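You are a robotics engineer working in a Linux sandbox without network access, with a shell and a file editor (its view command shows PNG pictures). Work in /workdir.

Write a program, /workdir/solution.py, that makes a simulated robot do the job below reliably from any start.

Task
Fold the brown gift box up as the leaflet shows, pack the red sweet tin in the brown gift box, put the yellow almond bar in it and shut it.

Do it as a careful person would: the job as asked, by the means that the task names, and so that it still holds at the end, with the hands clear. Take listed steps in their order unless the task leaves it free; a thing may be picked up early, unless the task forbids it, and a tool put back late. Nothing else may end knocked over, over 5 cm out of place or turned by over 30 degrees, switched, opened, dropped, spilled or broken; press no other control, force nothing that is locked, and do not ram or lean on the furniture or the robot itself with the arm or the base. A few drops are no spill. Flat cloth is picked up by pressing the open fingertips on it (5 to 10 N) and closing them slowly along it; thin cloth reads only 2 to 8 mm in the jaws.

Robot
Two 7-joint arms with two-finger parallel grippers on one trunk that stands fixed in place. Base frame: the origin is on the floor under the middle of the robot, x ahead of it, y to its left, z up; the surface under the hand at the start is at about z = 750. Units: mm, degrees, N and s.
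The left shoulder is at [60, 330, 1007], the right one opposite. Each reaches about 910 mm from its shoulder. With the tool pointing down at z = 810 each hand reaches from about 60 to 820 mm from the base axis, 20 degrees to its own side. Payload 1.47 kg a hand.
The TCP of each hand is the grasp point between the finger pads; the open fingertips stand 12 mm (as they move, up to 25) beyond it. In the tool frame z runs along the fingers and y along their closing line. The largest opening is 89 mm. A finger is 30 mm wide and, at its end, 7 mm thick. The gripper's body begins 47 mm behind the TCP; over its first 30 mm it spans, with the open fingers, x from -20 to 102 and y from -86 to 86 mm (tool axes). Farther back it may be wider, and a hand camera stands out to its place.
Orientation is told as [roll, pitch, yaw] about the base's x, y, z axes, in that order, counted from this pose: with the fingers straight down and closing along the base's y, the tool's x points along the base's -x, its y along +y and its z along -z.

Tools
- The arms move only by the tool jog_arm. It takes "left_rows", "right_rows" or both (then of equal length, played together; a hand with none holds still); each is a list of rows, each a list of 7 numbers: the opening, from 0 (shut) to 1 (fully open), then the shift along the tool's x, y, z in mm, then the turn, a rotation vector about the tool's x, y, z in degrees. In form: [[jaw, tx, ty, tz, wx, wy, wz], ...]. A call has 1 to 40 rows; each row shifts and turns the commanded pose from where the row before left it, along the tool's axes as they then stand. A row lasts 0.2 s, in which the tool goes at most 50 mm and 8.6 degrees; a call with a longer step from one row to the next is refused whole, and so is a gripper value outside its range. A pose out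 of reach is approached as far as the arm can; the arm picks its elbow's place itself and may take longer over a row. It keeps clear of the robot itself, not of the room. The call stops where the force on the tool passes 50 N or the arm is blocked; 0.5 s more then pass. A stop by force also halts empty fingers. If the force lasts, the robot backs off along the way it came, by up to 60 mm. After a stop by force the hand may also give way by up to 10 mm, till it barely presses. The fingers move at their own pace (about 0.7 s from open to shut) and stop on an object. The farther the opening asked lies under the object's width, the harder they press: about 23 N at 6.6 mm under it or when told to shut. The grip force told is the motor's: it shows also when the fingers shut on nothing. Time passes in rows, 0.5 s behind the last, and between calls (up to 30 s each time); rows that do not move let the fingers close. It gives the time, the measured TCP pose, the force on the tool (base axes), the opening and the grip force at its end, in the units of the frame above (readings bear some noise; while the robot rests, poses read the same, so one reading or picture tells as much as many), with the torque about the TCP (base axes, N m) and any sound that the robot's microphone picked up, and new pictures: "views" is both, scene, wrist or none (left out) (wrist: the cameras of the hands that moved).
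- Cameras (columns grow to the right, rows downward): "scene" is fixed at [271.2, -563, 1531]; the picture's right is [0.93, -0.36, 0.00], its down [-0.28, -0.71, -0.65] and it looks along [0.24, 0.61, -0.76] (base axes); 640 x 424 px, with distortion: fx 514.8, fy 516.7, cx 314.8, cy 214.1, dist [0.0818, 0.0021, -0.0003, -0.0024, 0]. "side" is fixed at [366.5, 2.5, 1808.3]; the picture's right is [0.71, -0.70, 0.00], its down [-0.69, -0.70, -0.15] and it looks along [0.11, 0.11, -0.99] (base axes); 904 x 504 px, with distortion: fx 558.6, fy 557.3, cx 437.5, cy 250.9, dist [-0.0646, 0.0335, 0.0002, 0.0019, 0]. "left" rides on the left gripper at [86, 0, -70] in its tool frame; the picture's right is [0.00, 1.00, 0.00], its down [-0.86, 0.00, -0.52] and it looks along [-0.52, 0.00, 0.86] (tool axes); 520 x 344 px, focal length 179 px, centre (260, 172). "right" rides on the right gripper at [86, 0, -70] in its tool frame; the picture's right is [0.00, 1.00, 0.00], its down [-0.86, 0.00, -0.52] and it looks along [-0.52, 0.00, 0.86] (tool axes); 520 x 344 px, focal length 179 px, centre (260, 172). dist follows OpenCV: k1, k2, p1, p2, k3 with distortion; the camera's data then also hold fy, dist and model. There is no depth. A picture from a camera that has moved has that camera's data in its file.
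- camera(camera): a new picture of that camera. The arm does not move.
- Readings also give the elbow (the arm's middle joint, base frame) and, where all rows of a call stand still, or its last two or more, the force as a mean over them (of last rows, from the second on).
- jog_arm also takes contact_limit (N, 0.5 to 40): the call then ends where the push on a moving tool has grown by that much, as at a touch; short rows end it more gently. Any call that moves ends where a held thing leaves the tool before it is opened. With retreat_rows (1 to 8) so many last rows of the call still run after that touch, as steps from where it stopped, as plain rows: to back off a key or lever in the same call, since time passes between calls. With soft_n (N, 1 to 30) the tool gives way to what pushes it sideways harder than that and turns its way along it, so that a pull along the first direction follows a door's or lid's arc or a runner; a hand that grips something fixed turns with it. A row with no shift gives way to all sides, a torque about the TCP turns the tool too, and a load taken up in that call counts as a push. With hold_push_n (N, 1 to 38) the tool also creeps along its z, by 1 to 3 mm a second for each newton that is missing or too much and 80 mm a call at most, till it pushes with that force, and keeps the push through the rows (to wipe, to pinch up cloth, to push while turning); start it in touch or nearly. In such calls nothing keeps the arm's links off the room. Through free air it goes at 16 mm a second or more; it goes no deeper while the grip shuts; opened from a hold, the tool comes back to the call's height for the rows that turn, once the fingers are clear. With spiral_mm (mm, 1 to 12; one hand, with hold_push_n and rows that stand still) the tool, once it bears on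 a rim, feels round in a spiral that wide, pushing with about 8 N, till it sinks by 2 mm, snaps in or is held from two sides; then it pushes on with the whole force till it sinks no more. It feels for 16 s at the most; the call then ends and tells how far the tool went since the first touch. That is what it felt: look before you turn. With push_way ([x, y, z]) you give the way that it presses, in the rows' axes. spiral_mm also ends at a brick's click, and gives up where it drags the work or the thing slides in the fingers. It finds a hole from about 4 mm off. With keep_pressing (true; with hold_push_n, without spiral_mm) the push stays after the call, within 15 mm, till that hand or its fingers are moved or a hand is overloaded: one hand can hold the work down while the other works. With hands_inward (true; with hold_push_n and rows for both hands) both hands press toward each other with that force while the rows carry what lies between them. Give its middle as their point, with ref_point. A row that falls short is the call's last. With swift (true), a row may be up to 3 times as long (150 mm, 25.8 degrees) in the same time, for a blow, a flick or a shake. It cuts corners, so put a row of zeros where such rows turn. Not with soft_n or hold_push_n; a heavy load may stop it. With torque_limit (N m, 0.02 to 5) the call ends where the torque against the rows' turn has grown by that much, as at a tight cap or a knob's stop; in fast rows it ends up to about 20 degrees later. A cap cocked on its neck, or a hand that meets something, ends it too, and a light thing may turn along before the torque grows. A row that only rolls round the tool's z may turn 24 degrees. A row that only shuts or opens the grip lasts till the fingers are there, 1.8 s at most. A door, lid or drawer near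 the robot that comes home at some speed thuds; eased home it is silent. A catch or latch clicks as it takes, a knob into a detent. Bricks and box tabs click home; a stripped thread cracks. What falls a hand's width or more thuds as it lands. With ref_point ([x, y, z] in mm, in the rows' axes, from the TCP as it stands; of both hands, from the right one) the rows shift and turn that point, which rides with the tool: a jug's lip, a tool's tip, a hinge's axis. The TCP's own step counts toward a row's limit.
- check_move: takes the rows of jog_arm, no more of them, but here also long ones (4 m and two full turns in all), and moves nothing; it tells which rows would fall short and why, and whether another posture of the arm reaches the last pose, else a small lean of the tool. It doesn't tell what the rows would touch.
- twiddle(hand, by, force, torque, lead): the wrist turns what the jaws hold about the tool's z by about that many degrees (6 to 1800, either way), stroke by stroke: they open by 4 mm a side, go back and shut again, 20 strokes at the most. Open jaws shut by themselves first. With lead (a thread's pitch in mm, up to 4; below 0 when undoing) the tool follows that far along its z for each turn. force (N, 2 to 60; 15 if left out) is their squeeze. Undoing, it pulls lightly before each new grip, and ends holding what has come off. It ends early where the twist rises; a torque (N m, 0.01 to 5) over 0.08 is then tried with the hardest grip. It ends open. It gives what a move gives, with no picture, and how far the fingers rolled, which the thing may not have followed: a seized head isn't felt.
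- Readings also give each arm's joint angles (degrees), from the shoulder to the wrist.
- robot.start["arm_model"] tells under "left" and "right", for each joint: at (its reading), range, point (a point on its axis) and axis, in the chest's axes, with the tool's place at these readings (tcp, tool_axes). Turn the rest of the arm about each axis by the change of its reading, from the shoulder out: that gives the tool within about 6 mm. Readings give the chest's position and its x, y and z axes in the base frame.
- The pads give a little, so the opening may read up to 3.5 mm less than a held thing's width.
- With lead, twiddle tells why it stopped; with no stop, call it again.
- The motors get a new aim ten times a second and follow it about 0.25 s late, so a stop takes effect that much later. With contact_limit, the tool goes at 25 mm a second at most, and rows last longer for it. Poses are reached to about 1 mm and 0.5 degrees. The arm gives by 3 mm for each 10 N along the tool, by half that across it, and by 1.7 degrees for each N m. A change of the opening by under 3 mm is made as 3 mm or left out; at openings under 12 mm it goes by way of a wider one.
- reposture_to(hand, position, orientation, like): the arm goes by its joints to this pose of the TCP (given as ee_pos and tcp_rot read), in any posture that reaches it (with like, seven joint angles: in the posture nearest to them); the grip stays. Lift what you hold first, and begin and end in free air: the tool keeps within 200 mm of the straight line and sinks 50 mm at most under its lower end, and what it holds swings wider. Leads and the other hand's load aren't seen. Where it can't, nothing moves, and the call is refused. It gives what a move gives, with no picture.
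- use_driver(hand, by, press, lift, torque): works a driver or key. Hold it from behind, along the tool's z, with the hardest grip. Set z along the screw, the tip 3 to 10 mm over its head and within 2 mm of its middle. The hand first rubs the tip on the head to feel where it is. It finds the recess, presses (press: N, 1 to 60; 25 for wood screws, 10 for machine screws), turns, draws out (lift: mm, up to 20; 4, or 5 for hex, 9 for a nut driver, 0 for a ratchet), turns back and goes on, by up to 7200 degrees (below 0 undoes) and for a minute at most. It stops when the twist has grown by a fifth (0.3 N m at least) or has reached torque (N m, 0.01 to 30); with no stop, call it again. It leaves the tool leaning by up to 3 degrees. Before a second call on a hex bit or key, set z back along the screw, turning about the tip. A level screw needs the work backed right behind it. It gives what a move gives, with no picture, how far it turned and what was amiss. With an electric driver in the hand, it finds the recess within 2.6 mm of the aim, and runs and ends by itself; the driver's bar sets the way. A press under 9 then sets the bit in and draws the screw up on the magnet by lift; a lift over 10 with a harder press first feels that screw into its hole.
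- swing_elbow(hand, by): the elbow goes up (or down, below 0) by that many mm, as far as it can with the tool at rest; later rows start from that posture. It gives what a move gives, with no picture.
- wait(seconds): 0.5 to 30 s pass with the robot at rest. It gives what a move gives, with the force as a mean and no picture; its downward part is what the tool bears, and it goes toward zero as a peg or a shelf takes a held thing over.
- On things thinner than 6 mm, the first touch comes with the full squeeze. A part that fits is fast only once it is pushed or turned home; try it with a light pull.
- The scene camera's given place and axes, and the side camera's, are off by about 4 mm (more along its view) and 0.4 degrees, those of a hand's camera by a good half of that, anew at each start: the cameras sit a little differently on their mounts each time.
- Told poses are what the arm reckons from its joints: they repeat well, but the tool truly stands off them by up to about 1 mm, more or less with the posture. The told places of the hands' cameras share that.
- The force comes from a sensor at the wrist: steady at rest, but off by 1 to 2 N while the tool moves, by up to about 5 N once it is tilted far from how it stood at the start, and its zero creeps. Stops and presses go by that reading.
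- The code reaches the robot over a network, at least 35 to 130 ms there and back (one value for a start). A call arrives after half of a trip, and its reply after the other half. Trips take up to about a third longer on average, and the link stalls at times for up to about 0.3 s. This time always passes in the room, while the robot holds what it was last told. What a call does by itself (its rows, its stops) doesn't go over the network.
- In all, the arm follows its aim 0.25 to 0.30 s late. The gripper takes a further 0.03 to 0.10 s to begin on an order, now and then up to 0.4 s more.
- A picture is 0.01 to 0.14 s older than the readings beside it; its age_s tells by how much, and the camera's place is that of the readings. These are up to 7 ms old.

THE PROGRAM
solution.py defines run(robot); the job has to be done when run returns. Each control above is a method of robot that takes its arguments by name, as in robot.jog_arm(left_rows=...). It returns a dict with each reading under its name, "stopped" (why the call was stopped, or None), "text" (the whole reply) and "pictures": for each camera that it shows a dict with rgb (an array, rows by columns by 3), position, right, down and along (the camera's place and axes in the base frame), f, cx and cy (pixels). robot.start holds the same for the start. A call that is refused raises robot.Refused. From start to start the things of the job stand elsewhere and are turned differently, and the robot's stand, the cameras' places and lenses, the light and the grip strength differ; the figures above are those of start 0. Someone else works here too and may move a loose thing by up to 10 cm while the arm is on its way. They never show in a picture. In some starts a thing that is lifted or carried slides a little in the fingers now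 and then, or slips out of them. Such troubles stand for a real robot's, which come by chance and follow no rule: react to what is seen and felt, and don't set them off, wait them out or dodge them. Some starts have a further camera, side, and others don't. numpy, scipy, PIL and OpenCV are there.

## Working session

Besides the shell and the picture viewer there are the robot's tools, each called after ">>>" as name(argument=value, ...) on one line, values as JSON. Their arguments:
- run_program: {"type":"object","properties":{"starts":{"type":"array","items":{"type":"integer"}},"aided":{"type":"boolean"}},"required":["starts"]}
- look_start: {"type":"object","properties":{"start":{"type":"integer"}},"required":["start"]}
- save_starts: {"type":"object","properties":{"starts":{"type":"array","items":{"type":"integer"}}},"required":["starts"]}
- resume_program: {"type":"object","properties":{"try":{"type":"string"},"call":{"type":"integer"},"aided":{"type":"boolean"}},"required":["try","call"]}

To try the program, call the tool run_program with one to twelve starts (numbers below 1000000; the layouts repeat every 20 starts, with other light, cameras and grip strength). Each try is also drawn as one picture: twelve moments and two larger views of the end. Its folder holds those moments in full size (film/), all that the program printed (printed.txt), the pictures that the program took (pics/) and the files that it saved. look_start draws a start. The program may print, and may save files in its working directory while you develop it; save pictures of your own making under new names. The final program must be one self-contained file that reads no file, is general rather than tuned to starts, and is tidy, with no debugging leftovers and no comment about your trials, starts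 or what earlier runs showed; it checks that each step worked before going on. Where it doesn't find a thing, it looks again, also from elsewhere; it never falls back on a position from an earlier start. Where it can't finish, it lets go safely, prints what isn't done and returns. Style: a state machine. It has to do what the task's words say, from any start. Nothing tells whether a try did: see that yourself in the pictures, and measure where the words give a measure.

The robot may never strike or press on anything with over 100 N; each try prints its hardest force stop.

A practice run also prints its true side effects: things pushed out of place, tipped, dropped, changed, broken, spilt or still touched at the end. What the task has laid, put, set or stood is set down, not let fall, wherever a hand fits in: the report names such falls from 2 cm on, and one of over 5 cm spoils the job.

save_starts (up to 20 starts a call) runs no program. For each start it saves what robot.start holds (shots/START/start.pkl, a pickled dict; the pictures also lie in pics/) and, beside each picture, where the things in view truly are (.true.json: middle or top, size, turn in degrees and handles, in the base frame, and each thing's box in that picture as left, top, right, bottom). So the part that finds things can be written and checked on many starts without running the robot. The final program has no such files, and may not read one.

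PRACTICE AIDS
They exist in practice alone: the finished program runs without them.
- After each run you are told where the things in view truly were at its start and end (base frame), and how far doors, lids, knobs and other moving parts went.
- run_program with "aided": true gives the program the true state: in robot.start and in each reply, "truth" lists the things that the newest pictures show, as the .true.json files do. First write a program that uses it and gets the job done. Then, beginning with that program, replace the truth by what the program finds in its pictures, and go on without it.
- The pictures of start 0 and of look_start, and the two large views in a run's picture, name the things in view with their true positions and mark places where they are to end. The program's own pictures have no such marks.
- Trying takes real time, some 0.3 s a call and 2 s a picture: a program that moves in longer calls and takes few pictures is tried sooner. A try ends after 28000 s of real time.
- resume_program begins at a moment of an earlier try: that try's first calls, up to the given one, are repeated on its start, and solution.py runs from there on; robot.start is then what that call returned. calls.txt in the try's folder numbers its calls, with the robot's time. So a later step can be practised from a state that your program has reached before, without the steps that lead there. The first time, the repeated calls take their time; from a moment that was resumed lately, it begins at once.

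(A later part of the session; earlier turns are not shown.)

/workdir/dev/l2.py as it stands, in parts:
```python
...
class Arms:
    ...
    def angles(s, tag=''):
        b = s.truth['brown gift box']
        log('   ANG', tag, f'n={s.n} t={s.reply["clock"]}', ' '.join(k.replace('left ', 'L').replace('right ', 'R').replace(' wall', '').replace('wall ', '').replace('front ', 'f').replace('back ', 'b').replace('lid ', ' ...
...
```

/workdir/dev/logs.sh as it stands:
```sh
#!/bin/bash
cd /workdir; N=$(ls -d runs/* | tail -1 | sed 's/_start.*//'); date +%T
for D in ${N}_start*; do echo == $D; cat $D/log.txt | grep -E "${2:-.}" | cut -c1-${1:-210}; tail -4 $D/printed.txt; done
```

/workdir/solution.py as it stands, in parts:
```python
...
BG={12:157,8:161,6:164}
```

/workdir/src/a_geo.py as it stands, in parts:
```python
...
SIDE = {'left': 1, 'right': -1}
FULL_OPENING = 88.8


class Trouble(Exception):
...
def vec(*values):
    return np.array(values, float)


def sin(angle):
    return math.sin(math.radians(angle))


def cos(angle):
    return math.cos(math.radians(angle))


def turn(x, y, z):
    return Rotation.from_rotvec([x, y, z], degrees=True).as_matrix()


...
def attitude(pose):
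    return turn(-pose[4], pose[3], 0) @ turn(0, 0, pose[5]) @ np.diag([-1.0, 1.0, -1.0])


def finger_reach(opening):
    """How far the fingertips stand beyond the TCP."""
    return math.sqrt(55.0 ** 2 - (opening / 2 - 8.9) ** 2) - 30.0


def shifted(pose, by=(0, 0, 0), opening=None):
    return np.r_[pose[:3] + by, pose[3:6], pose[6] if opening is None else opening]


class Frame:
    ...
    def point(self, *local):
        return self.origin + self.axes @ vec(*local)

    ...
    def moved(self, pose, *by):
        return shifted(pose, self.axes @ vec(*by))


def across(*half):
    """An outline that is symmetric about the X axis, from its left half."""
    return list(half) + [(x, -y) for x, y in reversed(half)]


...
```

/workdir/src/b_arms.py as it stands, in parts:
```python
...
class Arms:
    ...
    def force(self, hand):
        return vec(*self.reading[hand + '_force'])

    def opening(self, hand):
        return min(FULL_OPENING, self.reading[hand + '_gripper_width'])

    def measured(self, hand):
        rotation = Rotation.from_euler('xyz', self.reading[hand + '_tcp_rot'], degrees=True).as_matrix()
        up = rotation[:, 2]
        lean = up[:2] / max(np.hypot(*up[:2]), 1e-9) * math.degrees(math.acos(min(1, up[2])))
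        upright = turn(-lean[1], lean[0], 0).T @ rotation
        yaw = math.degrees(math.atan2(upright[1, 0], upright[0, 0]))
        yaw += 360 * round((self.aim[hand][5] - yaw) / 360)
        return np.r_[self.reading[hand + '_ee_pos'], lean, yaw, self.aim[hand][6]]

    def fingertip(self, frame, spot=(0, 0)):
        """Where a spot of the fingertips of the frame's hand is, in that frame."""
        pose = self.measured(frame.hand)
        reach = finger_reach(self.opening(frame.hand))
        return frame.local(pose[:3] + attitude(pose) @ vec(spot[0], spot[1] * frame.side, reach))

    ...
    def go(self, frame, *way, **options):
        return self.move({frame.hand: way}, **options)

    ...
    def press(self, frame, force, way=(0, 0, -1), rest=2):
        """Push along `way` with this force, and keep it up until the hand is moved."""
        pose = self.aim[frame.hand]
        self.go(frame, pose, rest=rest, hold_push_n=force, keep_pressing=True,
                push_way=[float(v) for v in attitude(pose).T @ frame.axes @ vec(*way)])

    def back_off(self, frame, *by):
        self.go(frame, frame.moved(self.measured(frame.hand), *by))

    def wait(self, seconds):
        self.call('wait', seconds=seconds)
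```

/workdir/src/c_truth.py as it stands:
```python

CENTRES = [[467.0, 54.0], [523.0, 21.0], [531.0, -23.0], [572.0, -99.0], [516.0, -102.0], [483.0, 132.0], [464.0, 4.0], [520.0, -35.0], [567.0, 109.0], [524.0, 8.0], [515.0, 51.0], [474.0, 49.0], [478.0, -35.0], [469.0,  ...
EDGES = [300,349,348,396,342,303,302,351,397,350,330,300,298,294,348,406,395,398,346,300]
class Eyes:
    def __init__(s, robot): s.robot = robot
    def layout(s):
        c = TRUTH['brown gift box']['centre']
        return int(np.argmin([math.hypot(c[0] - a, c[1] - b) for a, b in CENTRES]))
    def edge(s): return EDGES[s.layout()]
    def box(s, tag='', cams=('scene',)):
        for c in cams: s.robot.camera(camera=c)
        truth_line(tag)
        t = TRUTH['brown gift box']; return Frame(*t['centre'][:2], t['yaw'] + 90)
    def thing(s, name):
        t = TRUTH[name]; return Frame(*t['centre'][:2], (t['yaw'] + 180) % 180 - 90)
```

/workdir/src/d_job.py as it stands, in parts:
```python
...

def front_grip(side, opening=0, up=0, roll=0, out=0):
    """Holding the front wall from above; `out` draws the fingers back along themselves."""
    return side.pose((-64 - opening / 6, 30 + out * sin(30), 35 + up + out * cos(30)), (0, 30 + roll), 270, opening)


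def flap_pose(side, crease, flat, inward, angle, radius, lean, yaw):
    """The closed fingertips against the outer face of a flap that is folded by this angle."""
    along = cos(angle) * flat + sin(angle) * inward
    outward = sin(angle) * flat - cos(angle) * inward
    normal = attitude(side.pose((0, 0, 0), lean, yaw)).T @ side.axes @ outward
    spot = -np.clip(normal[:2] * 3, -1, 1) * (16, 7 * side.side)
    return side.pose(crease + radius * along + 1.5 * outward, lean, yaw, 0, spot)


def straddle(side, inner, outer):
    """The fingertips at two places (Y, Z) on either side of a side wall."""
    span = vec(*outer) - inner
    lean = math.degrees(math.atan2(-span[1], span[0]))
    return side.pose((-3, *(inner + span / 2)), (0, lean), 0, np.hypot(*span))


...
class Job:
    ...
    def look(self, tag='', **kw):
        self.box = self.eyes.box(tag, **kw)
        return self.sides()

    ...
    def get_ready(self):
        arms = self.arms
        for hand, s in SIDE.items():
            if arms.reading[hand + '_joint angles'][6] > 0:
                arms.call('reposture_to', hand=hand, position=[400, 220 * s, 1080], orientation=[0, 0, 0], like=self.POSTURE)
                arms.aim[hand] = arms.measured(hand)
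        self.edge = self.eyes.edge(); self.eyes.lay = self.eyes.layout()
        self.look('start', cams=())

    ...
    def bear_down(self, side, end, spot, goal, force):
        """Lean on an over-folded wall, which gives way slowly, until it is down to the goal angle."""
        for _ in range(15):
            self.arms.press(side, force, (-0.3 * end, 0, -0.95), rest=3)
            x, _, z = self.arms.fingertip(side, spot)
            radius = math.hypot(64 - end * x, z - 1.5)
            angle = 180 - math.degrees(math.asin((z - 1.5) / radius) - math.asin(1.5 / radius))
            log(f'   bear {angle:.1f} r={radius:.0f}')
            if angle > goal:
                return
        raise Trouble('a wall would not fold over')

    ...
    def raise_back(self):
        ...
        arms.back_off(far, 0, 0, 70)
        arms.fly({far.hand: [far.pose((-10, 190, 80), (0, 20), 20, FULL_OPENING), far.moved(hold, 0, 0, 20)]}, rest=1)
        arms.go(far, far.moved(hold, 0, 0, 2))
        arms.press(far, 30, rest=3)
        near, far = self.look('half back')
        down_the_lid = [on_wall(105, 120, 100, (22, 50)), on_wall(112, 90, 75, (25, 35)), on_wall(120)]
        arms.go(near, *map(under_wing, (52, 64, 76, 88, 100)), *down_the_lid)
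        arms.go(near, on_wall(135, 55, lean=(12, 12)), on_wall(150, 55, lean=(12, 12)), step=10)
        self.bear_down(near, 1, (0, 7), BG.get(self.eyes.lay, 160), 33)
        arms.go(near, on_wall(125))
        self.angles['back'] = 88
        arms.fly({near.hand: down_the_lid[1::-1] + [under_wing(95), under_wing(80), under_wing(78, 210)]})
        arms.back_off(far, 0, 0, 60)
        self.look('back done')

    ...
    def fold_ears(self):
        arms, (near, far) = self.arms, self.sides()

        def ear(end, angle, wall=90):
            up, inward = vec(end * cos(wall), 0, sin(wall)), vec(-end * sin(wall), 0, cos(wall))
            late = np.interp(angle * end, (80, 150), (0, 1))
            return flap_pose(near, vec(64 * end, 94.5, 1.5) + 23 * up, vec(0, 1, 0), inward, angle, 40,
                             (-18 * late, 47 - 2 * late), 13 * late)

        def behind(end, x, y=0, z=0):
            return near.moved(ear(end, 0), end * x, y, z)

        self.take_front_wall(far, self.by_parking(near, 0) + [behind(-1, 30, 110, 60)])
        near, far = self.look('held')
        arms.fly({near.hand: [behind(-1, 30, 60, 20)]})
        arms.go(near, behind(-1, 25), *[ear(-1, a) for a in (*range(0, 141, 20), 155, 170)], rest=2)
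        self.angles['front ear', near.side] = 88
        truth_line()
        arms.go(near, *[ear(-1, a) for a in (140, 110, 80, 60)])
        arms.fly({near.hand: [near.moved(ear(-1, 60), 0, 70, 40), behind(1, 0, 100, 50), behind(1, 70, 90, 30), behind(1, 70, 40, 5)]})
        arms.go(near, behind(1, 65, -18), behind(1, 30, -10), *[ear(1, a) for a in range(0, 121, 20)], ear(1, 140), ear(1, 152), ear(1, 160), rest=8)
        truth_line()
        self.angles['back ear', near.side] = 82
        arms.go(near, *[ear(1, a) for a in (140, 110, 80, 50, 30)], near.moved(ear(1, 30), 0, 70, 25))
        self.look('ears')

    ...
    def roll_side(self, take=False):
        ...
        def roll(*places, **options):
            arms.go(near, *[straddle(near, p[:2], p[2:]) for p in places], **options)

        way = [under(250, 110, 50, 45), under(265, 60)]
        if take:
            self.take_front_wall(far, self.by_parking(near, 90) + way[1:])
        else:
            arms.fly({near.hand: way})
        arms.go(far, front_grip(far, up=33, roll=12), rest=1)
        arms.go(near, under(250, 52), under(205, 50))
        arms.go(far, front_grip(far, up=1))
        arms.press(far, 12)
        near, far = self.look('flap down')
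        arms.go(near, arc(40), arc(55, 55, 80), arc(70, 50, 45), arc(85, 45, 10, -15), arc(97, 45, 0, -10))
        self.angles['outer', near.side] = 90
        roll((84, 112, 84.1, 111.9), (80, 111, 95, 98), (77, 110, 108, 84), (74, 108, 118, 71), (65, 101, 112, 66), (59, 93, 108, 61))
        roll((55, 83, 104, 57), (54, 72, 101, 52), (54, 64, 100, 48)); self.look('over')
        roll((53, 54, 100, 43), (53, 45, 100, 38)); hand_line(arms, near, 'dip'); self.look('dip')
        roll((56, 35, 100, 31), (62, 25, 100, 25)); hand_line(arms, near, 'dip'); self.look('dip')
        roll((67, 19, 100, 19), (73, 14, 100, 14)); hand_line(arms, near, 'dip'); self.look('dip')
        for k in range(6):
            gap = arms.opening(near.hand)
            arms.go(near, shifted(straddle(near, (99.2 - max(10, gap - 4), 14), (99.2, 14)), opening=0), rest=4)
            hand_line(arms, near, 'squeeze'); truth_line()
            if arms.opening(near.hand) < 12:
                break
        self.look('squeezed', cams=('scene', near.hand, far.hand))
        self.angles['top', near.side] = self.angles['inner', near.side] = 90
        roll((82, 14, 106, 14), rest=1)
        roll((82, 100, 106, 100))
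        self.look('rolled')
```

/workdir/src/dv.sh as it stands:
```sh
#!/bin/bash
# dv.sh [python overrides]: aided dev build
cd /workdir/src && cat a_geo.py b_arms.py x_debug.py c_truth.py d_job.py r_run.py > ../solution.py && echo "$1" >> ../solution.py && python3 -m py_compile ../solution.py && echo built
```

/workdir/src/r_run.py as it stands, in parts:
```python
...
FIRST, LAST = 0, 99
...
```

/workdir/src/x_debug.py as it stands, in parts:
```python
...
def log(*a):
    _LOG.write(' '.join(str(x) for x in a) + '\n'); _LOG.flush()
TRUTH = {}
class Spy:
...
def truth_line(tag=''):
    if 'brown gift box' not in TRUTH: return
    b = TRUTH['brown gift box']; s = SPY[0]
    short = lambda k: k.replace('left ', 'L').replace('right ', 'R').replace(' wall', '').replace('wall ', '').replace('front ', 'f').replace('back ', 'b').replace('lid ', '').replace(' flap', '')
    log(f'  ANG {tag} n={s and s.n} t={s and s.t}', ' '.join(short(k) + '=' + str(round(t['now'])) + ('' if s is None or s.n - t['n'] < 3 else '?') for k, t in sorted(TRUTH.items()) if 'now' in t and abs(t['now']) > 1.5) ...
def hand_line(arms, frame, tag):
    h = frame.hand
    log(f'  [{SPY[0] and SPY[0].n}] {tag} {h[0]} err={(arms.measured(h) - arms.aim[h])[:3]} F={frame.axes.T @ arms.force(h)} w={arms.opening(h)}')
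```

```bash
cd /workdir; dev/logs.sh 170 'ANG (back done|ears|over|dip|sque|rolled|flap)|squeeze|dip|TROU|click|sound|bear'
```

```text
23:12:58
== runs/029_start12
   bear 147.9 r=53
   bear 145.7 r=52
   bear 148.9 r=51
   bear 151.2 r=52
   bear 155.4 r=52
   bear 160.5 r=51
  ANG back done n=43 t=68.7 back=92 front=62? Lbear=-35 Lfear=-5? Lwing=8 Rbear=-35 Rfear=-5 [389, -37, 752] -2.0 0
  ANG held n=46 t=75.8 back=89 front=90 Lbear=-35? Lfear=-5 Lwing=8? Rbear=-35 Rfear=-5 [389, -38, 752] -2.0 0
  ANG  n=48 t=80.2 back=88 front=90 Lbear=-35 Lfear=167 Lwing=8 Rbear=-35 Rfear=-5 [388, -38, 752] -2.0 0
  ANG  n=51 t=89.0 back=82 front=90 Lbear=154 Lfear=87 Lwing=8 Rbear=-35? Rfear=-5 [389, -39, 752] -2.0 0
  ANG ears n=53 t=91.6 back=82 front=90 Lbear=84 Lfear=72 Lwing=8 Rbear=-35? Rfear=-5 [388, -38, 752] -2.0 0
  ANG changed n=56 t=94.6 back=82 front=77 Lbear=84 Lfear=72 Lwing=8 Rbear=-35? Rfear=-5 [389, -38, 751] -2.0 0
  ANG held n=59 t=101.9 back=82 front=90 Lbear=84 Lfear=72 Lwing=8 Rbear=-35? Rfear=-5 [389, -37, 752] -2.0 0
  ANG  n=61 t=106.5 back=82 front=90 Lbear=84 Lfear=72 Lwing=8 Rbear=-35 Rfear=169 [389, -37, 752] -2.0 0
  ANG  n=64 t=117.1 back=81 front=90 Lbear=84 Lfear=72 Lwing=8? Rbear=152 Rfear=87 [390, -37, 752] -2.0 0
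  ANG ears n=66 t=119.6 back=81 front=90 Lbear=84 Lfear=72 Lwing=8? Rbear=84 Rfear=83 [389, -37, 752] -2.0 0
  ANG flap down n=72 t=126.8 back=81 front=90 Lbear=83 Lfear=72 Linner=2? Lwing=8? Rbear=84 Rfear=83 Rinner=6 Router=19 Rtop=7 [389, -37, 752] -2.0 0
  ANG over n=76 t=133.8 back=82 front=90 Lbear=83 Lfear=72 Linner=2? Lwing=8? Rbear=93 Rfear=90 Rinner=16 Router=90 Rtop=76 [390, -37, 751] -2.0 0
  [77] dip r err=[-0.9 -0.1  1.9] F=[ 0.2 -0.2  2.5] w=48.7
  ANG dip n=78 t=135.0 back=84 front=90 Lbear=83 Lfear=72 Linner=2? Lwing=8? Rbear=94 Rfear=90 Rinner=31 Router=90 Rtop=84 [390, -37, 751] -2.0 0
  [80] dip r err=[-0.3  0.2  0.9] F=[-1.6  0.3  1.8] w=38.4
  ANG dip n=81 t=137.2 back=85 front=90 Lbear=83 Lfear=72 Linner=2? Lwing=8? Rbear=91 Rfear=90 Rinner=50 Router=89 Rtop=93 [390, -37, 751] -2.0 0
  [82] dip r err=[1.3 0.  3.1] F=[-0.1  1.   6.5] w=26.7
  ANG dip n=83 t=138.3 back=86 front=90 Lbear=83 Lfear=72 Linner=2? Lwing=8? Rbear=91 Rfear=90 Rinner=61 Router=90 Rtop=98 [390, -37, 751] -2.0 0
  [84] squeeze r err=[ 1.3 -0.4  3.1] F=[-2.   3.2  8. ] w=23.9
  ANG  n=84 t=140.1 back=86 front=90 Lbear=83 Lfear=72 Linner=2? Lwing=8? Rbear=90 Rfear=90 Rinner=69 Router=89 Rtop=94 [390, -37, 751] -2.0 0
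  [85] squeeze r err=[1.2 0.3 2.8] F=[-1.2  2.7  7.7] w=22.9
  ANG  n=85 t=142.0 back=86 front=90 Lbear=83 Lfear=72 Linner=2? Lwing=8? Rbear=90 Rfear=90 Rinner=75 Router=89 Rtop=89 [390, -37, 751] -2.0 0
  [86] squeeze r err=[1.2 0.7 2.9] F=[-1.4  3.2  8.4] w=22.3
  ANG  n=86 t=143.6 back=86 front=90 Lbear=83 Lfear=72 Linner=2? Lwing=8? Rbear=90 Rfear=90 Rinner=77 Router=89 Rtop=88 [390, -37, 751] -2.0 0
  [87] squeeze r err=[1.3 0.6 2.9] F=[0.3 2.4 7.2] w=21.1
  ANG  n=87 t=145.3 back=86 front=90 Lbear=83 Lfear=72 Linner=2? Lwing=8? Rbear=90 Rfear=90 Rinner=81 Router=89 Rtop=85 [390, -37, 751] -2.0 0
  [88] squeeze r err=[ 1.3 -3.8  2.5] F=[-1.6 11.2 11.1] w=9.6
  ANG  n=88 t=147.0 back=86 front=90 Lbear=83 Lfear=72 Linner=2? Lwing=8? Rbear=90 Rfear=90 Rinner=110 Router=90 Rtop=70 [390, -37, 751] -2.0 0
  ANG squeezed n=91 t=147.0 back=86 front=90 Lbear=83 Lfear=72 Linner=2? Lwing=8? Rbear=90 Rfear=90 Rinner=110 Router=90 Rtop=70 [390, -37, 751] -2.0 0
  ANG rolled n=94 t=149.6 back=86 front=90 Lbear=83 Lfear=72 Linner=2? Lwing=8? Rbear=90 Rfear=90 Rinner=101 Router=90 Rtop=78 [390, -37, 752] -2.0 0
  ANG changed n=97 t=152.6 back=86 front=90 Lbear=83 Lfear=72 Linner=2? Lwing=8 Rbear=90 Rfear=90 Rinner=101 Router=90 Rtop=78 [390, -37, 751] -2.0 0
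  ANG flap down n=104 t=164.7 back=86 front=88 Lbear=83 Lfear=72 Linner=12 Lwing=8? Louter=14 Ltop=14 Rbear=90 Rfear=90 Rinner=100 Router=90 Rtop=79 [392, -36, 752] -2.0 
  ANG over n=108 t=171.9 back=88 front=89 Lbear=88 Lfear=72 Lwing=8 Ltop=31 Rbear=90 Rfear=90 Rinner=100 Router=90 Rtop=79 [392, -36, 751] -2.0 0
  [109] dip l err=[ 0.6 -1.3  0.1] F=[-0.5  0.1  0.2] w=48.4
  ANG dip n=110 t=173.2 back=89 front=89 Lbear=87 Lfear=68 Lwing=8 Ltop=31 Rbear=90 Rfear=90 Rinner=100 Router=90 Rtop=79 [393, -36, 752] -2.0 0
  [111] dip l err=[ 0.6 -1.   0.9] F=[-0.3  0.1 -0.3] w=38.4
  ANG dip n=112 t=174.4 back=89 front=89 Lbear=87 Lfear=68 Lwing=8 Ltop=31 Rbear=90 Rfear=90 Rinner=100 Router=90 Rtop=79 [392, -36, 752] -2.0 0
  [113] dip l err=[-0.4 -0.7  0.3] F=[-0.2 -0.  -0.1] w=27.3
  ANG dip n=114 t=175.6 back=89 front=89 Lbear=87 Lfear=68 Lwing=8 Ltop=31 Rbear=90 Rfear=90 Rinner=100 Router=90 Rtop=79 [392, -36, 752] -2.0 0
  [115] squeeze l err=[ 0.1 -0.5  0.1] F=[-0.9  2.8  0.3] w=4.0
  ANG  n=115 t=177.3 back=90 front=90 Lbear=98 Lfear=68 Lwing=8 Ltop=31 Rbear=90? Rfear=90 Rinner=100 Router=90 Rtop=79 [392, -36, 751] -2.0 0
  ANG squeezed n=118 t=177.3 back=90 front=90 Lbear=98 Lfear=68 Lwing=8 Ltop=31 Rbear=90? Rfear=90 Rinner=100 Router=90 Rtop=79 [392, -36, 752] -2.0 0
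  ANG rolled n=121 t=180.5 back=90 front=90 Lbear=84 Lfear=68 Lwing=8 Ltop=31 Rbear=90 Rfear=90 Rinner=100 Router=90 Rtop=79 [392, -36, 752] -2.0 0
  ANG end n=124 t=180.5 back=90 front=90 Lbear=84 Lfear=68 Lwing=8 Ltop=31? Rbear=90 Rfear=90 Rinner=100 Router=90 Rtop=79 [392, -36, 752] -2.0 0
== runs/029_start6
   bear 147.7 r=54
   bear 145.1 r=53
   bear 148.8 r=53
   bear 151.5 r=52
   bear 156.3 r=52
   bear 160.7 r=52
   bear 160.9 r=52
   bear 161.0 r=52
   bear 161.0 r=52
   bear 161.0 r=52
   bear 161.0 r=52
   bear 161.0 r=52
   bear 161.0 r=52
   bear 161.0 r=52
   bear 161.0 r=52
   bear 161.0 r=52
TROUBLE a wall would not fold over
  ANG end n=52 t=74.9 back=163 front=60 Lbear=-79 Lfear=-5 lid=-4 Rbear=-79 Rfear=-5? Rwing=8 [392, 4, 751] 2.0 0
== runs/029_start8
   bear 147.2 r=53
   bear 145.1 r=55
   bear 148.5 r=54
   bear 151.0 r=54
   bear 155.3 r=54
   bear 160.5 r=54
   bear 161.0 r=54
   bear 161.1 r=54
  ANG back done n=45 t=70.0 back=98 front=60? Lbear=-41 Lfear=-2 Rbear=-41 Rfear=-2? Rwing=8 [490, 113, 752] 1.0 0
  ANG held n=48 t=77.4 back=94 front=90 Lbear=-41 Lfear=-2 Rbear=-41? Rfear=-3 Rwing=8? [490, 114, 752] 1.0 0
  ANG  n=50 t=81.7 back=93 front=90 Lbear=-41 Lfear=-2 Rbear=-41 Rfear=170 Rwing=8 [490, 114, 752] 1.0 0
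  ANG  n=53 t=90.4 back=86 front=90 Lbear=-41? Lfear=-2 Rbear=152 Rfear=88 Rwing=8 [491, 115, 751] 2.0 0
  ANG ears n=55 t=93.7 back=86 front=90 Lbear=-41? Lfear=-2 Rbear=83 Rfear=69 Rwing=8 [491, 114, 751] 1.0 0
  ANG changed n=58 t=96.0 back=86 front=75 Lbear=-41? Lfear=-2 Rbear=83 Rfear=69 Rwing=8 [491, 114, 751] 1.0 0
  ANG held n=61 t=104.9 back=85 front=90 Lbear=-41? Lfear=-2 Rbear=83 Rfear=69 Rwing=8 [490, 111, 752] 1.0 0
  ANG  n=63 t=109.2 back=86 front=90 Lbear=-41 Lfear=171 Rbear=83 Rfear=69 Rwing=8 [490, 112, 752] 1.0 0
  ANG  n=66 t=119.5 back=85 front=90 Lbear=152 Lfear=88 Rbear=83 Rfear=69 Rwing=8? [491, 111, 752] 0.0 0
  ANG ears n=68 t=121.9 back=85 front=90 Lbear=83 Lfear=74 Rbear=83 Rfear=69 Rwing=8? [491, 112, 752] 1.0 0
  ANG flap down n=74 t=128.6 back=85 front=89 Lbear=83 Lfear=74 Linner=10 Louter=14 Ltop=12 Rbear=82 Rfear=69 Rwing=8? [492, 111, 752] 1.0 0
  ANG over n=78 t=135.8 back=85 front=90 Lbear=83 Lfear=86 Ltop=31 Rbear=82 Rfear=69 Rwing=8? [492, 111, 752] 1.0 0
  [79] dip l err=[0.8 0.3 2.5] F=[ 0.8 -0.1  3.3] w=48.7
  ANG dip n=80 t=137.5 back=85 front=90 Lbear=83 Lfear=98 Ltop=31 Rbear=82 Rfear=69 Rwing=8? [492, 111, 752] 1.0 0
  [81] dip l err=[ 0.6 -0.1  2.3] F=[0.1 0.2 3.8] w=41.5
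  ANG dip n=82 t=139.1 back=85 front=90 Lbear=83 Lfear=109 Ltop=31 Rbear=82 Rfear=69 Rwing=8? [492, 111, 752] 1.0 0
  [83] dip l err=[ 1.9 -1.2  4.3] F=[ 2.1 -1.1  7.5] w=32.9
  ANG dip n=84 t=140.8 back=85 front=90 Lbear=83 Lfear=104 Ltop=31 Rbear=82 Rfear=69 Rwing=8? [492, 111, 752] 1.0 0
  [85] squeeze l err=[ 1.7 -0.7  4.4] F=[ 1.3 -0.   7.5] w=32.9
  ANG  n=85 t=142.4 back=85 front=90 Lbear=83 Lfear=105 Ltop=31 Rbear=82 Rfear=69 Rwing=8? [492, 111, 752] 1.0 0
  [86] squeeze l err=[ 1.7 -0.8  4.4] F=[ 1.6 -0.2  7.5] w=32.9
  ANG  n=86 t=144.0 back=85 front=90 Lbear=83 Lfear=105 Ltop=31 Rbear=82 Rfear=69 Rwing=8? [492, 111, 752] 1.0 0
  [87] squeeze l err=[ 1.7 -0.9  4.4] F=[ 1.4 -0.4  7.3] w=32.9
  ANG  n=87 t=145.7 back=85 front=90 Lbear=83 Lfear=106 Ltop=31 Rbear=82 Rfear=69 Rwing=8? [492, 111, 752] 1.0 0
  [88] squeeze l err=[ 1.6 -0.9  4.3] F=[ 1.7 -0.6  7.1] w=32.9
  ANG  n=88 t=147.3 back=85 front=90 Lbear=83 Lfear=106 Ltop=31 Rbear=82 Rfear=69 Rwing=8? [492, 111, 752] 1.0 0
  [89] squeeze l err=[ 1.6 -0.9  4.3] F=[ 1.4 -0.4  7.5] w=32.9
  ANG  n=89 t=148.9 back=85 front=90 Lbear=83 Lfear=106 Ltop=31 Rbear=82 Rfear=69 Rwing=8? [492, 111, 752] 1.0 0
  [90] squeeze l err=[ 1.6 -0.9  4.3] F=[ 1.4 -0.5  7.2] w=32.9
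  ANG  n=90 t=150.5 back=85 front=90 Lbear=83 Lfear=106 Ltop=31 Rbear=82 Rfear=69 Rwing=8? [492, 111, 752] 1.0 0
  ANG squeezed n=93 t=150.5 back=85 front=90 Lbear=83 Lfear=106 Ltop=31 Rbear=82 Rfear=69 Rwing=8? [492, 111, 752] 1.0 0
  ANG rolled n=96 t=152.9 back=85 front=90 Lbear=83 Lfear=88 Ltop=31 Rbear=82 Rfear=69 Rwing=8? [492, 111, 752] 1.0 0
  ANG changed n=99 t=155.3 back=85 front=75 Lbear=83 Lfear=88 Ltop=31 Rbear=82 Rfear=69 Rwing=8 [492, 111, 751] 1.0 0
  ANG flap down n=106 t=167.2 back=85 front=88 Lbear=83 Lfear=88 Louter=2 Ltop=31 Rbear=82 Rfear=70 Rinner=13 Rwing=8? Router=12 Rtop=16 [495, 112, 752] 1.0 0
  ANG over n=110 t=174.7 back=88 front=90 Lbear=83 Lfear=88 Louter=2 Ltop=31 Rbear=85 Rfear=70 Rwing=8 Rtop=30 [496, 112, 751] 2.0 0
  [111] dip r err=[-0.1  0.5  0.4] F=[ 0.4  0.3 -0.2] w=47.7
  ANG dip n=112 t=176.5 back=91 front=90 Lbear=83 Lfear=88 Louter=2 Ltop=31 Rbear=86 Rfear=67 Rwing=8 Rtop=30 [496, 112, 752] 2.0 0
  [113] dip r err=[-0.5  0.9  0.3] F=[ 0.3  0.3 -0.2] w=38.4
  ANG dip n=114 t=177.7 back=91 front=90 Lbear=83 Lfear=88 Louter=2 Ltop=31 Rbear=87 Rfear=69 Rwing=8 Rtop=30 [496, 112, 752] 2.0 0
  [115] dip r err=[-0.6  0.7  0.2] F=[ 0.3  0.2 -0.2] w=27.3
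  ANG dip n=116 t=179.6 back=91 front=90 Lbear=83 Lfear=88 Louter=2 Ltop=31 Rbear=87 Rfear=69 Rwing=8 Rtop=30? [496, 112, 752] 2.0 0
  [117] squeeze r err=[-0.2  0.2  0.4] F=[-0.2  2.6  0.2] w=3.7
  ANG  n=117 t=181.3 back=91 front=90 Lbear=83 Lfear=88 Louter=2 Ltop=31 Rbear=97 Rfear=69 Rwing=8 Rtop=30? [496, 112, 752] 2.0 0
  ANG squeezed n=120 t=181.3 back=91 front=90 Lbear=83 Lfear=88 Louter=2 Ltop=31? Rbear=97 Rfear=69 Rwing=8 Rtop=30 [496, 112, 752] 2.0 0
  ANG rolled n=123 t=183.7 back=91 front=90 Lbear=83 Lfear=88 Louter=2 Ltop=31? Rbear=83 Rfear=69 Rwing=8 Rtop=30 [496, 112, 752] 2.0 0
  ANG end n=126 t=183.7 back=91 front=90 Lbear=83 Lfear=88 Louter=2 Ltop=31? Rbear=83 Rfear=69 Rwing=8 Rtop=30 [496, 112, 752] 2.0 0
```

```bash
cd /workdir/src
python3 - <<'E'
s=open('a_geo.py').read()
s=s.replace('''def finger_reach(opening):''','''def pose_of(position, axes, like):
    """The pose with these tool axes, with its opening and its whole turns of yaw as in `like`."""
    up = -axes[:, 2]
    lean = up[:2] / max(np.hypot(*up[:2]), 1e-9) * math.degrees(math.acos(min(1, up[2])))
    toward_robot = turn(-lean[1], lean[0], 0).T @ -axes[:, 0]
    yaw = math.degrees(math.atan2(toward_robot[1], toward_robot[0]))
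    return np.r_[position, lean, yaw + 360 * round((like[5] - yaw) / 360), like[6]]


def finger_reach(opening):''')
s=s.replace('''        return shifted(pose, self.axes @ vec(*by))
''','''        return shifted(pose, self.axes @ vec(*by))

    def swung(self, pose, about, *by):
        """The pose turned about a point of this frame, by a rotation vector in its axes."""
        rotation, centre = self.axes @ turn(*by) @ self.axes.T, self.point(*about)
        return pose_of(centre + rotation @ (pose[:3] - centre), rotation @ attitude(pose), pose)
''')
open('a_geo.py','w').write(s)
s=open('b_arms.py').read()
a=s.index("        up = rotation[:, 2]"); b=s.index("    def fingertip")
s=s[:a]+"        return pose_of(self.reading[hand + '_ee_pos'], rotation @ POINTING_DOWN, self.aim[hand])\n\n"+s[b:]
open('b_arms.py','w').write(s)
s=open('a_geo.py').read()
s=s.replace("@ np.diag([-1.0, 1.0, -1.0])","@ POINTING_DOWN").replace("FULL_OPENING = 88.8\n","FULL_OPENING = 88.8\nPOINTING_DOWN = np.diag([-1.0, 1.0, -1.0])\n")
open('a_geo.py','w').write(s)

s=open('d_job.py').read()
s=s.replace('''def front_grip(side, opening=0, up=0, roll=0, out=0):
    """Holding the front wall from above; `out` draws the fingers back along themselves."""
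    return side.pose((-64 - opening / 6, 30 + out * sin(30), 35 + up + out * cos(30)), (0, 30 + roll), 270, opening)
''','''def front_grip(side, opening=0, up=0, roll=0, out=0, wall=90):
    """Holding the front wall from above; `out` draws the fingers back along themselves."""
    pose = side.pose((-64 - opening / 6, 30 + out * sin(30), 35 + up + out * cos(30)), (0, 30 + roll), 270, opening)
    return side.swung(pose, (-64, 0, 1.5), 0, wall - 90, 0)
''')
s=s.replace("""inward, angle, 40,
""","""inward, angle, radius,
""").replace("""            late = np.interp(angle * end, (80, 150), (0, 1))
""","""            late = np.interp(angle * end, (80, 150), (0, 1))
            radius = np.interp(angle, (60, 90, 105, 125, 160), (40, 30, 22, 23, 36))
""")
s=s.replace("*[ear(-1, a) for a in (*range(0, 141, 20), 155, 170)], rest=2)","*[ear(-1, a) for a in (*range(0, 141, 20), 155, 168)], rest=2)")
s=s.replace("ear(1, 140), ear(1, 152), ear(1, 160), rest=8)","ear(1, 140), ear(1, 152), ear(1, 163), rest=8)")
s=s.replace("for a in (140, 110, 80, 50, 30)], near.moved(ear(1, 30), 0, 70, 25))","for a in (140, 120, 100, 80, 55)], near.moved(ear(1, 55), 0, 70, 25))")
s=s.replace("*[ear(-1, a) for a in (140, 110, 80, 60)])","*[ear(-1, a) for a in (140, 120, 100, 80, 60)])")
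s=s.replace("""        for _ in range(15):
            self.arms.press(side, force, (-0.3 * end, 0, -0.95), rest=3)
""","""        last = 0
        for _ in range(15):
            self.arms.press(side, force, (-0.3 * end, 0, -0.95), rest=3)
""").replace("""            if angle > goal:
                return
""","""            if angle > goal or goal - 4 < angle < last + 0.3:
                return
            last = angle
""")
s=s.replace("""        self.bear_down(near, 1, (0, 7), BG.get(self.eyes.lay, 160), 33)
""","""        self.bear_down(near, 1, (0, 7), 159, 33)
        arms.wait(1)
""").replace("; self.eyes.lay = self.eyes.layout()","")
s=s.replace("""        arms.go(far, front_grip(far, up=1))
        arms.press(far, 12)
""","""        arms.go(far, front_grip(far, up=1, wall=80))
        arms.press(far, 12)
""")
s=s.replace("""        self.angles['outer', near.side] = 90
""","""        self.angles['outer', near.side] = 90
        arms.go(far, front_grip(far, wall=88)); truth_line('raised')
""")
a=s.index("        roll((55, 83, 104, 57)"); b=s.index("        self.angles['top', near.side]")
s=s[:a]+'''        roll((55, 83, 104, 57), (54, 72, 101, 52), (54, 64, 100, 48), (53, 54, 100, 43), (53, 45, 100, 38),
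             (56, 35, 100, 31), (62, 25, 100, 25), (67, 19, 100, 19), (72, 15, 100, 15))
        hand_line(arms, near, 'dip'); self.look('dip')
        for height in (19, 21, 23, 23, 23, 23):
            gap = max(10, arms.opening(near.hand) - 8)
            arms.go(near, shifted(straddle(near, (99.2 - gap, height), (99.2, height)), opening=0), rest=3)
            hand_line(arms, near, 'squeeze'); truth_line(); log(repr(arms.reading['text'])[-400:])
            if arms.opening(near.hand) < 12:
                break
        self.look('squeezed')
'''+s[b:]
s=s.replace('''        roll((82, 14, 106, 14), rest=1)
        roll((82, 100, 106, 100))
        self.look('rolled')
''','''        roll((82, 20, 106, 20), rest=1)
        roll((82, 85, 106, 85))
        self.look('rolled')
        arms.go(near, near.pose((0, 92, 80), (0, 10)), rest=2)
        arms.go(near, near.pose((0, 92, 68), (0, 10)))
        arms.press(near, 25, rest=5); hand_line(arms, near, 'top'); truth_line(); log(repr(arms.reading['text'])[-400:], list(arms.reading))
        arms.back_off(near, 0, 30, 50)
        self.look('pressed')
''')
open('d_job.py','w').write(s)
E
./dv.sh; python3 mock.py 12 3 'fold_ears' | cut -c1-250 | head -6; ./dv.sh "FIRST=4;LAST=9;RESUME_SIDE=1;RESUME={'left':(90,0),'right':(90,88.8)}"
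```

```text
built
12 fold_ears:481 (5) r.fing~front:-4@2
12 fold_ears:505 (14) l.body~front ear+:-7@12 l.fing~front ear+:-4@4
12 fold_ears:508 (5) l.fing~front ear+:-4@1
12 fold_ears:510 (24) l.fing~back ear+:-4@5 l.body~wing+:-4@8 l.link~wing+:0@7
12 fold_ears:513 (10) l.fing~back ear+:-4@3 l.body~wing+:-4@7 l.link~wing+:2@8
12 fold_ears:479F (24) l.fing~front:3@23
built
```

>>> resume_program(try="025_start12", call=43, aided=true)

```text
start 12: the program ran to its end; ended at 183 s after 75 calls; force stops 0; side effects: gift box front is still touched; gift box right inner is still touched; picture: runs/030_start12/film.png
truly, at the start (base frame, mm): brown gift box middle [478.0, -35.0, 751.0], turned -97.0 degrees; red sweet tin middle [501.0, 258.0, 760.0], turned -86.0 degrees; brown gift box inside top [482.0, -36.0, 753.0], turned -97.0 degrees; yellow almond bar middle [500.0, -360.0, 759.0], turned -90.0 degrees; brown gift box right wall top middle [458.0, -199.0, 751.0], turned to 0.0 degrees (shut 90.0, open 0.0); brown gift box right outer wall middle [462.0, -164.0, 751.0], turned to 0.0 degrees (shut 90.0, open 0.0); brown gift box right inner wall middle [454.0, -233.0, 751.0], turned to 0.0 degrees (shut 90.0, open 0.0); brown gift box right front ear middle [370.0, -147.0, 751.0], turned to -0.0 degrees (shut 90.0, open 0.0); brown gift box right back ear middle [557.0, -169.0, 751.0], turned to 0.0 degrees (shut 90.0, open 0.0); brown gift box left front ear middle [398.0, 99.0, 751.0], turned to -0.0 degrees (shut 90.0, open 0.0); brown gift box front wall middle [383.0, -24.0, 751.0], turned to 0.0 degrees (shut 90.0, open 0.0); brown gift box left wall top middle [497.0, 129.0, 751.0], turned to 0.0 degrees (shut 90.0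, open 0.0); brown gift box left outer wall middle [493.0, 94.0, 751.0], turned to 0.0 degrees (shut 90.0, open 0.0); brown gift box left inner wall middle [501.0, 163.0, 751.0], turned to 0.0 degrees (shut 90.0, open 0.0); brown gift box back wall middle [573.0, -46.0, 751.0], turned to -0.0 degrees (shut 90.0, open 0.0); brown gift box right lid wing middle [654.0, -167.0, 751.0], turned to 0.0 degrees (shut 90.0, open 0.0)
truly, at the end (base frame, mm): brown gift box middle [386.0, -36.0, 753.0], turned -92.0 degrees; red sweet tin middle [501.0, 258.0, 760.0], turned -86.0 degrees; brown gift box inside top [390.0, -37.0, 754.0], turned -92.0 degrees; yellow almond bar middle [500.0, -360.0, 759.0], turned -90.0 degrees; brown gift box front wall middle [321.0, -34.0, 785.0], turned to 87.1 degrees (shut 90.0, open 0.0); brown gift box right front ear middle [346.0, -132.0, 786.0], turned to 85.3 degrees (shut 90.0, open 0.0); brown gift box left lid wing middle [463.0, 72.0, 878.0], turned to 8.6 degrees (shut 90.0, open 0.0); brown gift box left wall top middle [390.0, 59.0, 817.0], turned to 69.4 degrees (shut 90.0, open 0.0); brown gift box right inner wall middle [383.0, -148.0, 822.0], turned to 62.0 degrees (shut 90.0, open 0.0); brown gift box right outer wall middle [382.0, -155.0, 777.0], turned to 49.3 degrees (shut 90.0, open 0.0); brown gift box left inner wall middle [390.0, 55.0, 787.0], turned to 109.2 degrees (shut 90.0, open 0.0); brown gift box left outer wall middle [390.0, 62.0, 784.0], turned to 89.9 degrees (shut 90.0, open 0.0); brown gift box right wall top middle [382.0, -176.0, 805.0], turned to 42.0 degrees (shut 90.0, open 0.0); brown gift box left front ear middle [353.0, 60.0, 785.0], turned to 89.6 degrees (shut 90.0, open 0.0);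 brown gift box right back ear middle [421.0, -136.0, 785.0], turned to 83.9 degrees (shut 90.0, open 0.0); brown gift box left back ear middle [427.0, 57.0, 784.0], turned to 89.6 degrees (shut 90.0, open 0.0)
truly, parts that move: brown gift box right wall top turns from 90 (shut) to 0 (open) degrees: 0 at the start, -0.3 to 78.6 on the way, 42 at the end; brown gift box right outer wall turns from 90 (shut) to 0 (open) degrees: 0 at the start, 0 to 90.4 on the way, 49.3 at the end; brown gift box right inner wall turns from 90 (shut) to 0 (open) degrees: 0 at the start, 0 to 110.8 on the way, 62 at the end; brown gift box right front ear turns from 90 (shut) to 0 (open) degrees: -0 at the start, -4.6 to 164.6 on the way, 85.3 at the end; brown gift box right back ear turns from 90 (shut) to 0 (open) degrees: 0 at the start, -35.8 to 154.8 on the way, 83.9 at the end; brown gift box left front ear turns from 90 (shut) to 0 (open) degrees: -0 at the start, -4.6 to 167.3 on the way, 89.6 at the end; brown gift box front wall turns from 90 (shut) to 0 (open) degrees: 0 at the start, 0 to 89.9 on the way, 87.1 at the end; brown gift box left wall top turns from 90 (shut) to 0 (open) degrees: 0 at the start, 0 to 93.6 on the way, 69.4 at the end
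```

```bash
cd /workdir; dev/logs.sh 700 | cut -c1-700 | grep -v -E "ANG (held|changed)"
```

```text
23:24:22
== runs/030_start12
  ANG resumed n=3 t=66.7 Lbear=-36 Lwing=8 Rbear=-36 Rfear=-5 [390, -38, 752] -2.0 0
-- 4 fold_ears
  [5] grip r err=[ 1.2 -0.5  1.1] F=[ 0.1  0.4 -0.2] w=2.8
  ANG  n=8 t=78.4 back=88 front=90 Lbear=-36 Lfear=167 Lwing=8 Rbear=-36 Rfear=-5 [391, -40, 752] -2.0 0
  ANG  n=11 t=89.2 back=82 front=90 Lbear=154 Lfear=87 Lwing=8 Rbear=-36? Rfear=-5 [392, -41, 752] -2.0 0
  ANG ears n=13 t=91.8 back=82 front=90 Lbear=86 Lfear=87 Lwing=8 Rbear=-36? Rfear=-5 [391, -40, 752] -2.0 0
-- 5 change_hands
-- 6 fold_ears
  [18] grip l err=[ 0.6 -0.1  0.8] F=[-0.3 -0.   0.1] w=2.8
  ANG  n=21 t=106.6 back=82 front=90 Lbear=86 Lfear=87 Lwing=8 Rbear=-34 Rfear=165 [388, -41, 752] -2.0 0
  ANG  n=24 t=116.4 back=81 front=90 Lbear=86 Lfear=87 Lwing=8? Rbear=155 Rfear=86 [389, -40, 752] -2.0 0
  ANG ears n=26 t=119.9 back=81 front=90 Lbear=86 Lfear=87 Lwing=8? Rbear=84 Rfear=86 [388, -41, 752] -2.0 0
-- 7 roll_side
  ANG flap down n=32 t=127.9 back=81 front=80 Lbear=85 Lfear=87 Linner=2? Lwing=8? Rbear=84 Rfear=86 Rinner=6 Router=18 Rtop=7 [389, -40, 752] -2.0 0
  ANG raised n=34 t=132.8 back=81 front=88 Lbear=85 Lfear=87 Linner=2? Lwing=8? Rbear=90 Rfear=90 Rinner=5 Router=90 Rtop=6 [386, -36, 752] -2.0 0
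  [36] dip r err=[1.4 0.2 1. ] F=[ 0.1 -1.9  0.5] w=27.9
  ANG dip n=37 t=137.3 back=83 front=88 Lbear=85 Lfear=87 Linner=2? Lwing=8? Rbear=89 Rfear=90 Rinner=83 Router=89 Rtop=79 [386, -37, 752] -2.0 0
  [38] squeeze r err=[ 1.  -2.  -1.5] F=[ 1.6  1.8 -2.3] w=9.3
  ANG  n=38 t=138.8 back=84 front=89 Lbear=85 Lfear=87 Linner=2? Lwing=8? Rbear=90 Rfear=90 Rinner=111 Router=90 Rtop=69 [386, -36, 753] -2.0 0
right_mean force: [1.38, -2.04, -2.13]\nright_torque: [-0.16, 0.02, 0.01]\nright_gripper_width: 9.3\nright_grip_force: 27.9\nright_joint angles: [124.2, -44.4, -94.3, 142.2, -60.4, 53.5, -103.1]\nright_elbow: [220.0, -472.0, 1214.0]\nright joints allow a turn about the tool's z of: [320.0, -80.0]\nchest position: [0.0, -0.0, 1007.2]\nchest axes: [[1.0, 0.0, 0.0], [0.0, 1.0, 0.0], [0.0, 0.0, 1.0]]"
  ANG squeezed n=39 t=138.8 back=84 front=89 Lbear=85 Lfear=87 Linner=2? Lwing=8? Rbear=90 Rfear=90 Rinner=111 Router=90 Rtop=69 [386, -36, 753] -2.0 0
  ANG rolled n=42 t=141.1 back=84 front=88 Lbear=85 Lfear=87 Linner=2? Lwing=8? Rbear=84 Rfear=86 Rinner=62 Router=54 Rtop=41 [387, -37, 752] -2.0 0
  [45] top r err=[-2.7  0.5 10.7] F=[-6.1 -0.9 23.8] w=0.0
  ANG  n=45 t=145.4 back=84 front=88 Lbear=85 Lfear=87 Linner=2? Lwing=8? Rbear=90 Rfear=86 Rinner=71 Router=52 Rtop=47 [387, -36, 752] -2.0 0
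_still pressing with: 25\nright_torque: [0.08, 0.13, -0.07]\nright_gripper_width: 0.0\nright_grip_force: 21.0\nright_joint angles: [109.0, -52.1, -83.1, 145.7, -57.4, 52.9, -110.0]\nright_elbow: [182.9, -527.9, 1192.1]\nright joints allow a turn about the tool's z of: [330.0, -70.0]\nchest position: [-0.4, 0.1, 1007.2]\nchest axes: [[1.0, 0.0, 0.0004], [0.0, 1.0, -0.0001], [-0.0004, 0.0001, 1.0]]" ['stopped', 'text', 'clock', 'left_ee_pos', 'left_tcp_rot', 'left_force', 'left_mean force', 'left_torque', 'left_gripper_width', 'left_grip_force', 'left_joint angles', 'left_elbow', 'right_ee_pos', 'right_tcp_rot', 'right_force', 'right_mean force', 'right_still pressing with', 'right_torque', 'r
  ANG pressed n=47 t=146.4 back=84 front=88 Lbear=85 Lfear=87 Linner=2? Lwing=8? Rbear=84 Rfear=86 Rinner=59 Router=50 Rtop=40 [387, -37, 752] -2.0 0
-- 8 change_hands
-- 9 roll_side(True)
  [52] grip r err=[ 0.3 -0.3  0.6] F=[ 0.3 -0.5 -0.2] w=2.8
  ANG flap down n=57 t=162.8 back=83 front=80 Lbear=85 Lfear=87 Linner=6 Lwing=9? Louter=19 Ltop=7 Rbear=84 Rfear=85 Rinner=61 Router=49 Rtop=42 [387, -36, 752] -2.0 0
  ANG raised n=59 t=168.8 back=83 front=88 Lbear=90 Lfear=90 Linner=6 Lwing=9 Louter=90 Ltop=7 Rbear=84 Rfear=85 Rinner=62 Router=49 Rtop=42 [385, -38, 753] -2.0 1
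  [61] dip l err=[ 0.2 -0.2  1.1] F=[-0.5 -0.9  0.7] w=29.1
  ANG dip n=62 t=173.7 back=85 front=88 Lbear=89 Lfear=90 Linner=65 Lwing=9 Louter=89 Ltop=94 Rbear=84 Rfear=85 Rinner=62 Router=49 Rtop=42 [386, -37, 753] -2.0 1
  [63] squeeze l err=[ 0.9  3.7 -1. ] F=[ 0.8  4.7 -1.3] w=9.6
  ANG  n=63 t=175.2 back=85 front=87 Lbear=90 Lfear=90 Linner=110 Lwing=9 Louter=90 Ltop=70 Rbear=84? Rfear=85 Rinner=62 Router=49 Rtop=42 [386, -39, 753] -2.0 1
, 1.4]\nright_mean force: [-1.1, -4.19, 1.15]\nright_torque: [0.04, 0.03, -0.01]\nright_gripper_width: 2.8\nright_grip_force: 25.3\nright_joint angles: [58.3, -7.9, -16.4, 159.9, 74.2, 18.5, 63.4]\nright_elbow: [78.0, -330.0, 1303.9]\nleft joints allow a turn about the tool's z of: [80.0, -300.0]\nchest position: [0.0, -0.0, 1007.2]\nchest axes: [[1.0, 0.0, 0.0], [0.0, 1.0, 0.0], [0.0, 0.0, 1.0]]"
  ANG squeezed n=64 t=175.2 back=85 front=87 Lbear=90 Lfear=90 Linner=110 Lwing=9 Louter=90 Ltop=70 Rbear=84? Rfear=85 Rinner=62 Router=49 Rtop=42 [386, -39, 753] -2.0 1
  ANG rolled n=67 t=177.5 back=85 front=87 Lbear=90 Lfear=90 Linner=109 Lwing=9 Louter=90 Ltop=69 Rbear=84 Rfear=85 Rinner=62 Router=49 Rtop=42 [386, -37, 753] -2.0 1
  [70] top l err=[-3.   2.9 11.2] F=[-6.9  6.3 24.9] w=0.0
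  ANG  n=70 t=181.8 back=85? front=88 Lbear=90 Lfear=90 Linner=110 Lwing=9 Louter=90 Ltop=69 Rbear=84 Rfear=85 Rinner=62 Router=49 Rtop=42 [387, -38, 752] -2.0 1
n force: [2.25, -0.55, -4.35]\nright_torque: [-0.21, -0.15, -0.07]\nright_gripper_width: 3.1\nright_grip_force: 25.0\nright_joint angles: [58.6, -7.3, -16.0, 159.5, 74.5, 17.8, 63.5]\nright_elbow: [78.9, -326.1, 1304.1]\nleft joints allow a turn about the tool's z of: [70.0, -330.0]\nchest position: [-0.3, 0.1, 1007.2]\nchest axes: [[1.0, 0.0, 0.0004], [0.0, 1.0, -0.0001], [-0.0004, 0.0001, 1.0]]" ['stopped', 'text', 'clock', 'left_ee_pos', 'left_tcp_rot', 'left_force', 'left_mean force', 'left_still pressing with', 'left_torque', 'left_gripper_width', 'left_grip_force', 'left_joint angles', 'left_elbow', 'right_ee_pos', 'right_tcp_rot', 'right_force', 'right_mean force', 'right_torque', 'ri
  ANG pressed n=72 t=182.9 back=85? front=87 Lbear=90 Lfear=90 Linner=109 Lwing=9 Louter=90 Ltop=70 Rbear=84 Rfear=85 Rinner=62 Router=49 Rtop=42 [386, -36, 753] -2.0 1
  ANG end n=75 t=182.9 back=85? front=87 Lbear=90 Lfear=90 Linner=109 Lwing=9 Louter=90 Ltop=69 Rbear=84 Rfear=85 Rinner=62 Router=49 Rtop=42 [386, -36, 753] -2.0 1
```

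```bash
cd /workdir/src && cat > t1.py <<'E'
def run(robot):
    job = Job(Spy(robot)); job.side = -1; arms = job.arms
    for h, (yaw, opening) in {'right': (0, 28), 'left': (270, 0)}.items():
        job.arms.aim[h][5] = yaw * SIDE[h]; job.arms.aim[h][6] = opening; job.arms.aim[h] = job.arms.measured(h)
    near, far = job.look('resumed', cams=('scene', 'right'))
    def rep(tag):
        T = TRUTH; t = arms.reading['text'].split('\n')
        log(tag, [T['right ' + k]['now'] for k in ('outer wall', 'wall top', 'inner wall')], 'back', T['back wall']['now'], 'F', near.axes.T @ arms.force('right'), 'w', arms.opening('right'), 'tip', arms.fingertip(near), [l[:90] for l in t if not re.match('(left|right|chest|clock)', l)])
    def at(y, z, w, lean=0): return near.pose((-3, y, z), (0, lean), 0, w)
    arms.go(near, shifted(at(89.2, 19, 20), opening=0), rest=3); rep('squeeze')
    arms.go(near, at(94.5, 19, 0), rest=1); rep('centre')
    arms.go(near, at(94.5, 14, 0), rest=1); rep('down')
    arms.go(near, at(94.5, 14, 13), rest=2); rep('open13')
    arms.go(near, at(94.5, 10, 13), rest=1); rep('down')
    arms.go(near, at(94.5, 6, 13), rest=1); rep('down')
    arms.go(near, at(94.5, 6, 16), rest=2); rep('open16')
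    arms.go(near, at(94.5, 6, 24), rest=2); rep('open24')
    arms.go(near, at(94.5, 85, 24)); rep('up')
    arms.go(near, near.pose((0, 92, 80), (0, 10)), rest=2)
    arms.go(near, near.pose((0, 92, 68), (0, 10)))
    arms.press(near, 25, rest=5); rep('top')
    arms.back_off(near, 0, -30, 50); rep('off')
    job.look('end', cams=('scene', 'left', 'right'))
E
./dv.sh "$(cat t1.py)"; sed -n 78,82p ../runs/030_start12/calls.txt
```

```text
built
78 134.8 s jog_arm
79 137.3 s jog_arm
80 137.4 s camera
81 138.8 s jog_arm
82 138.9 s camera
```

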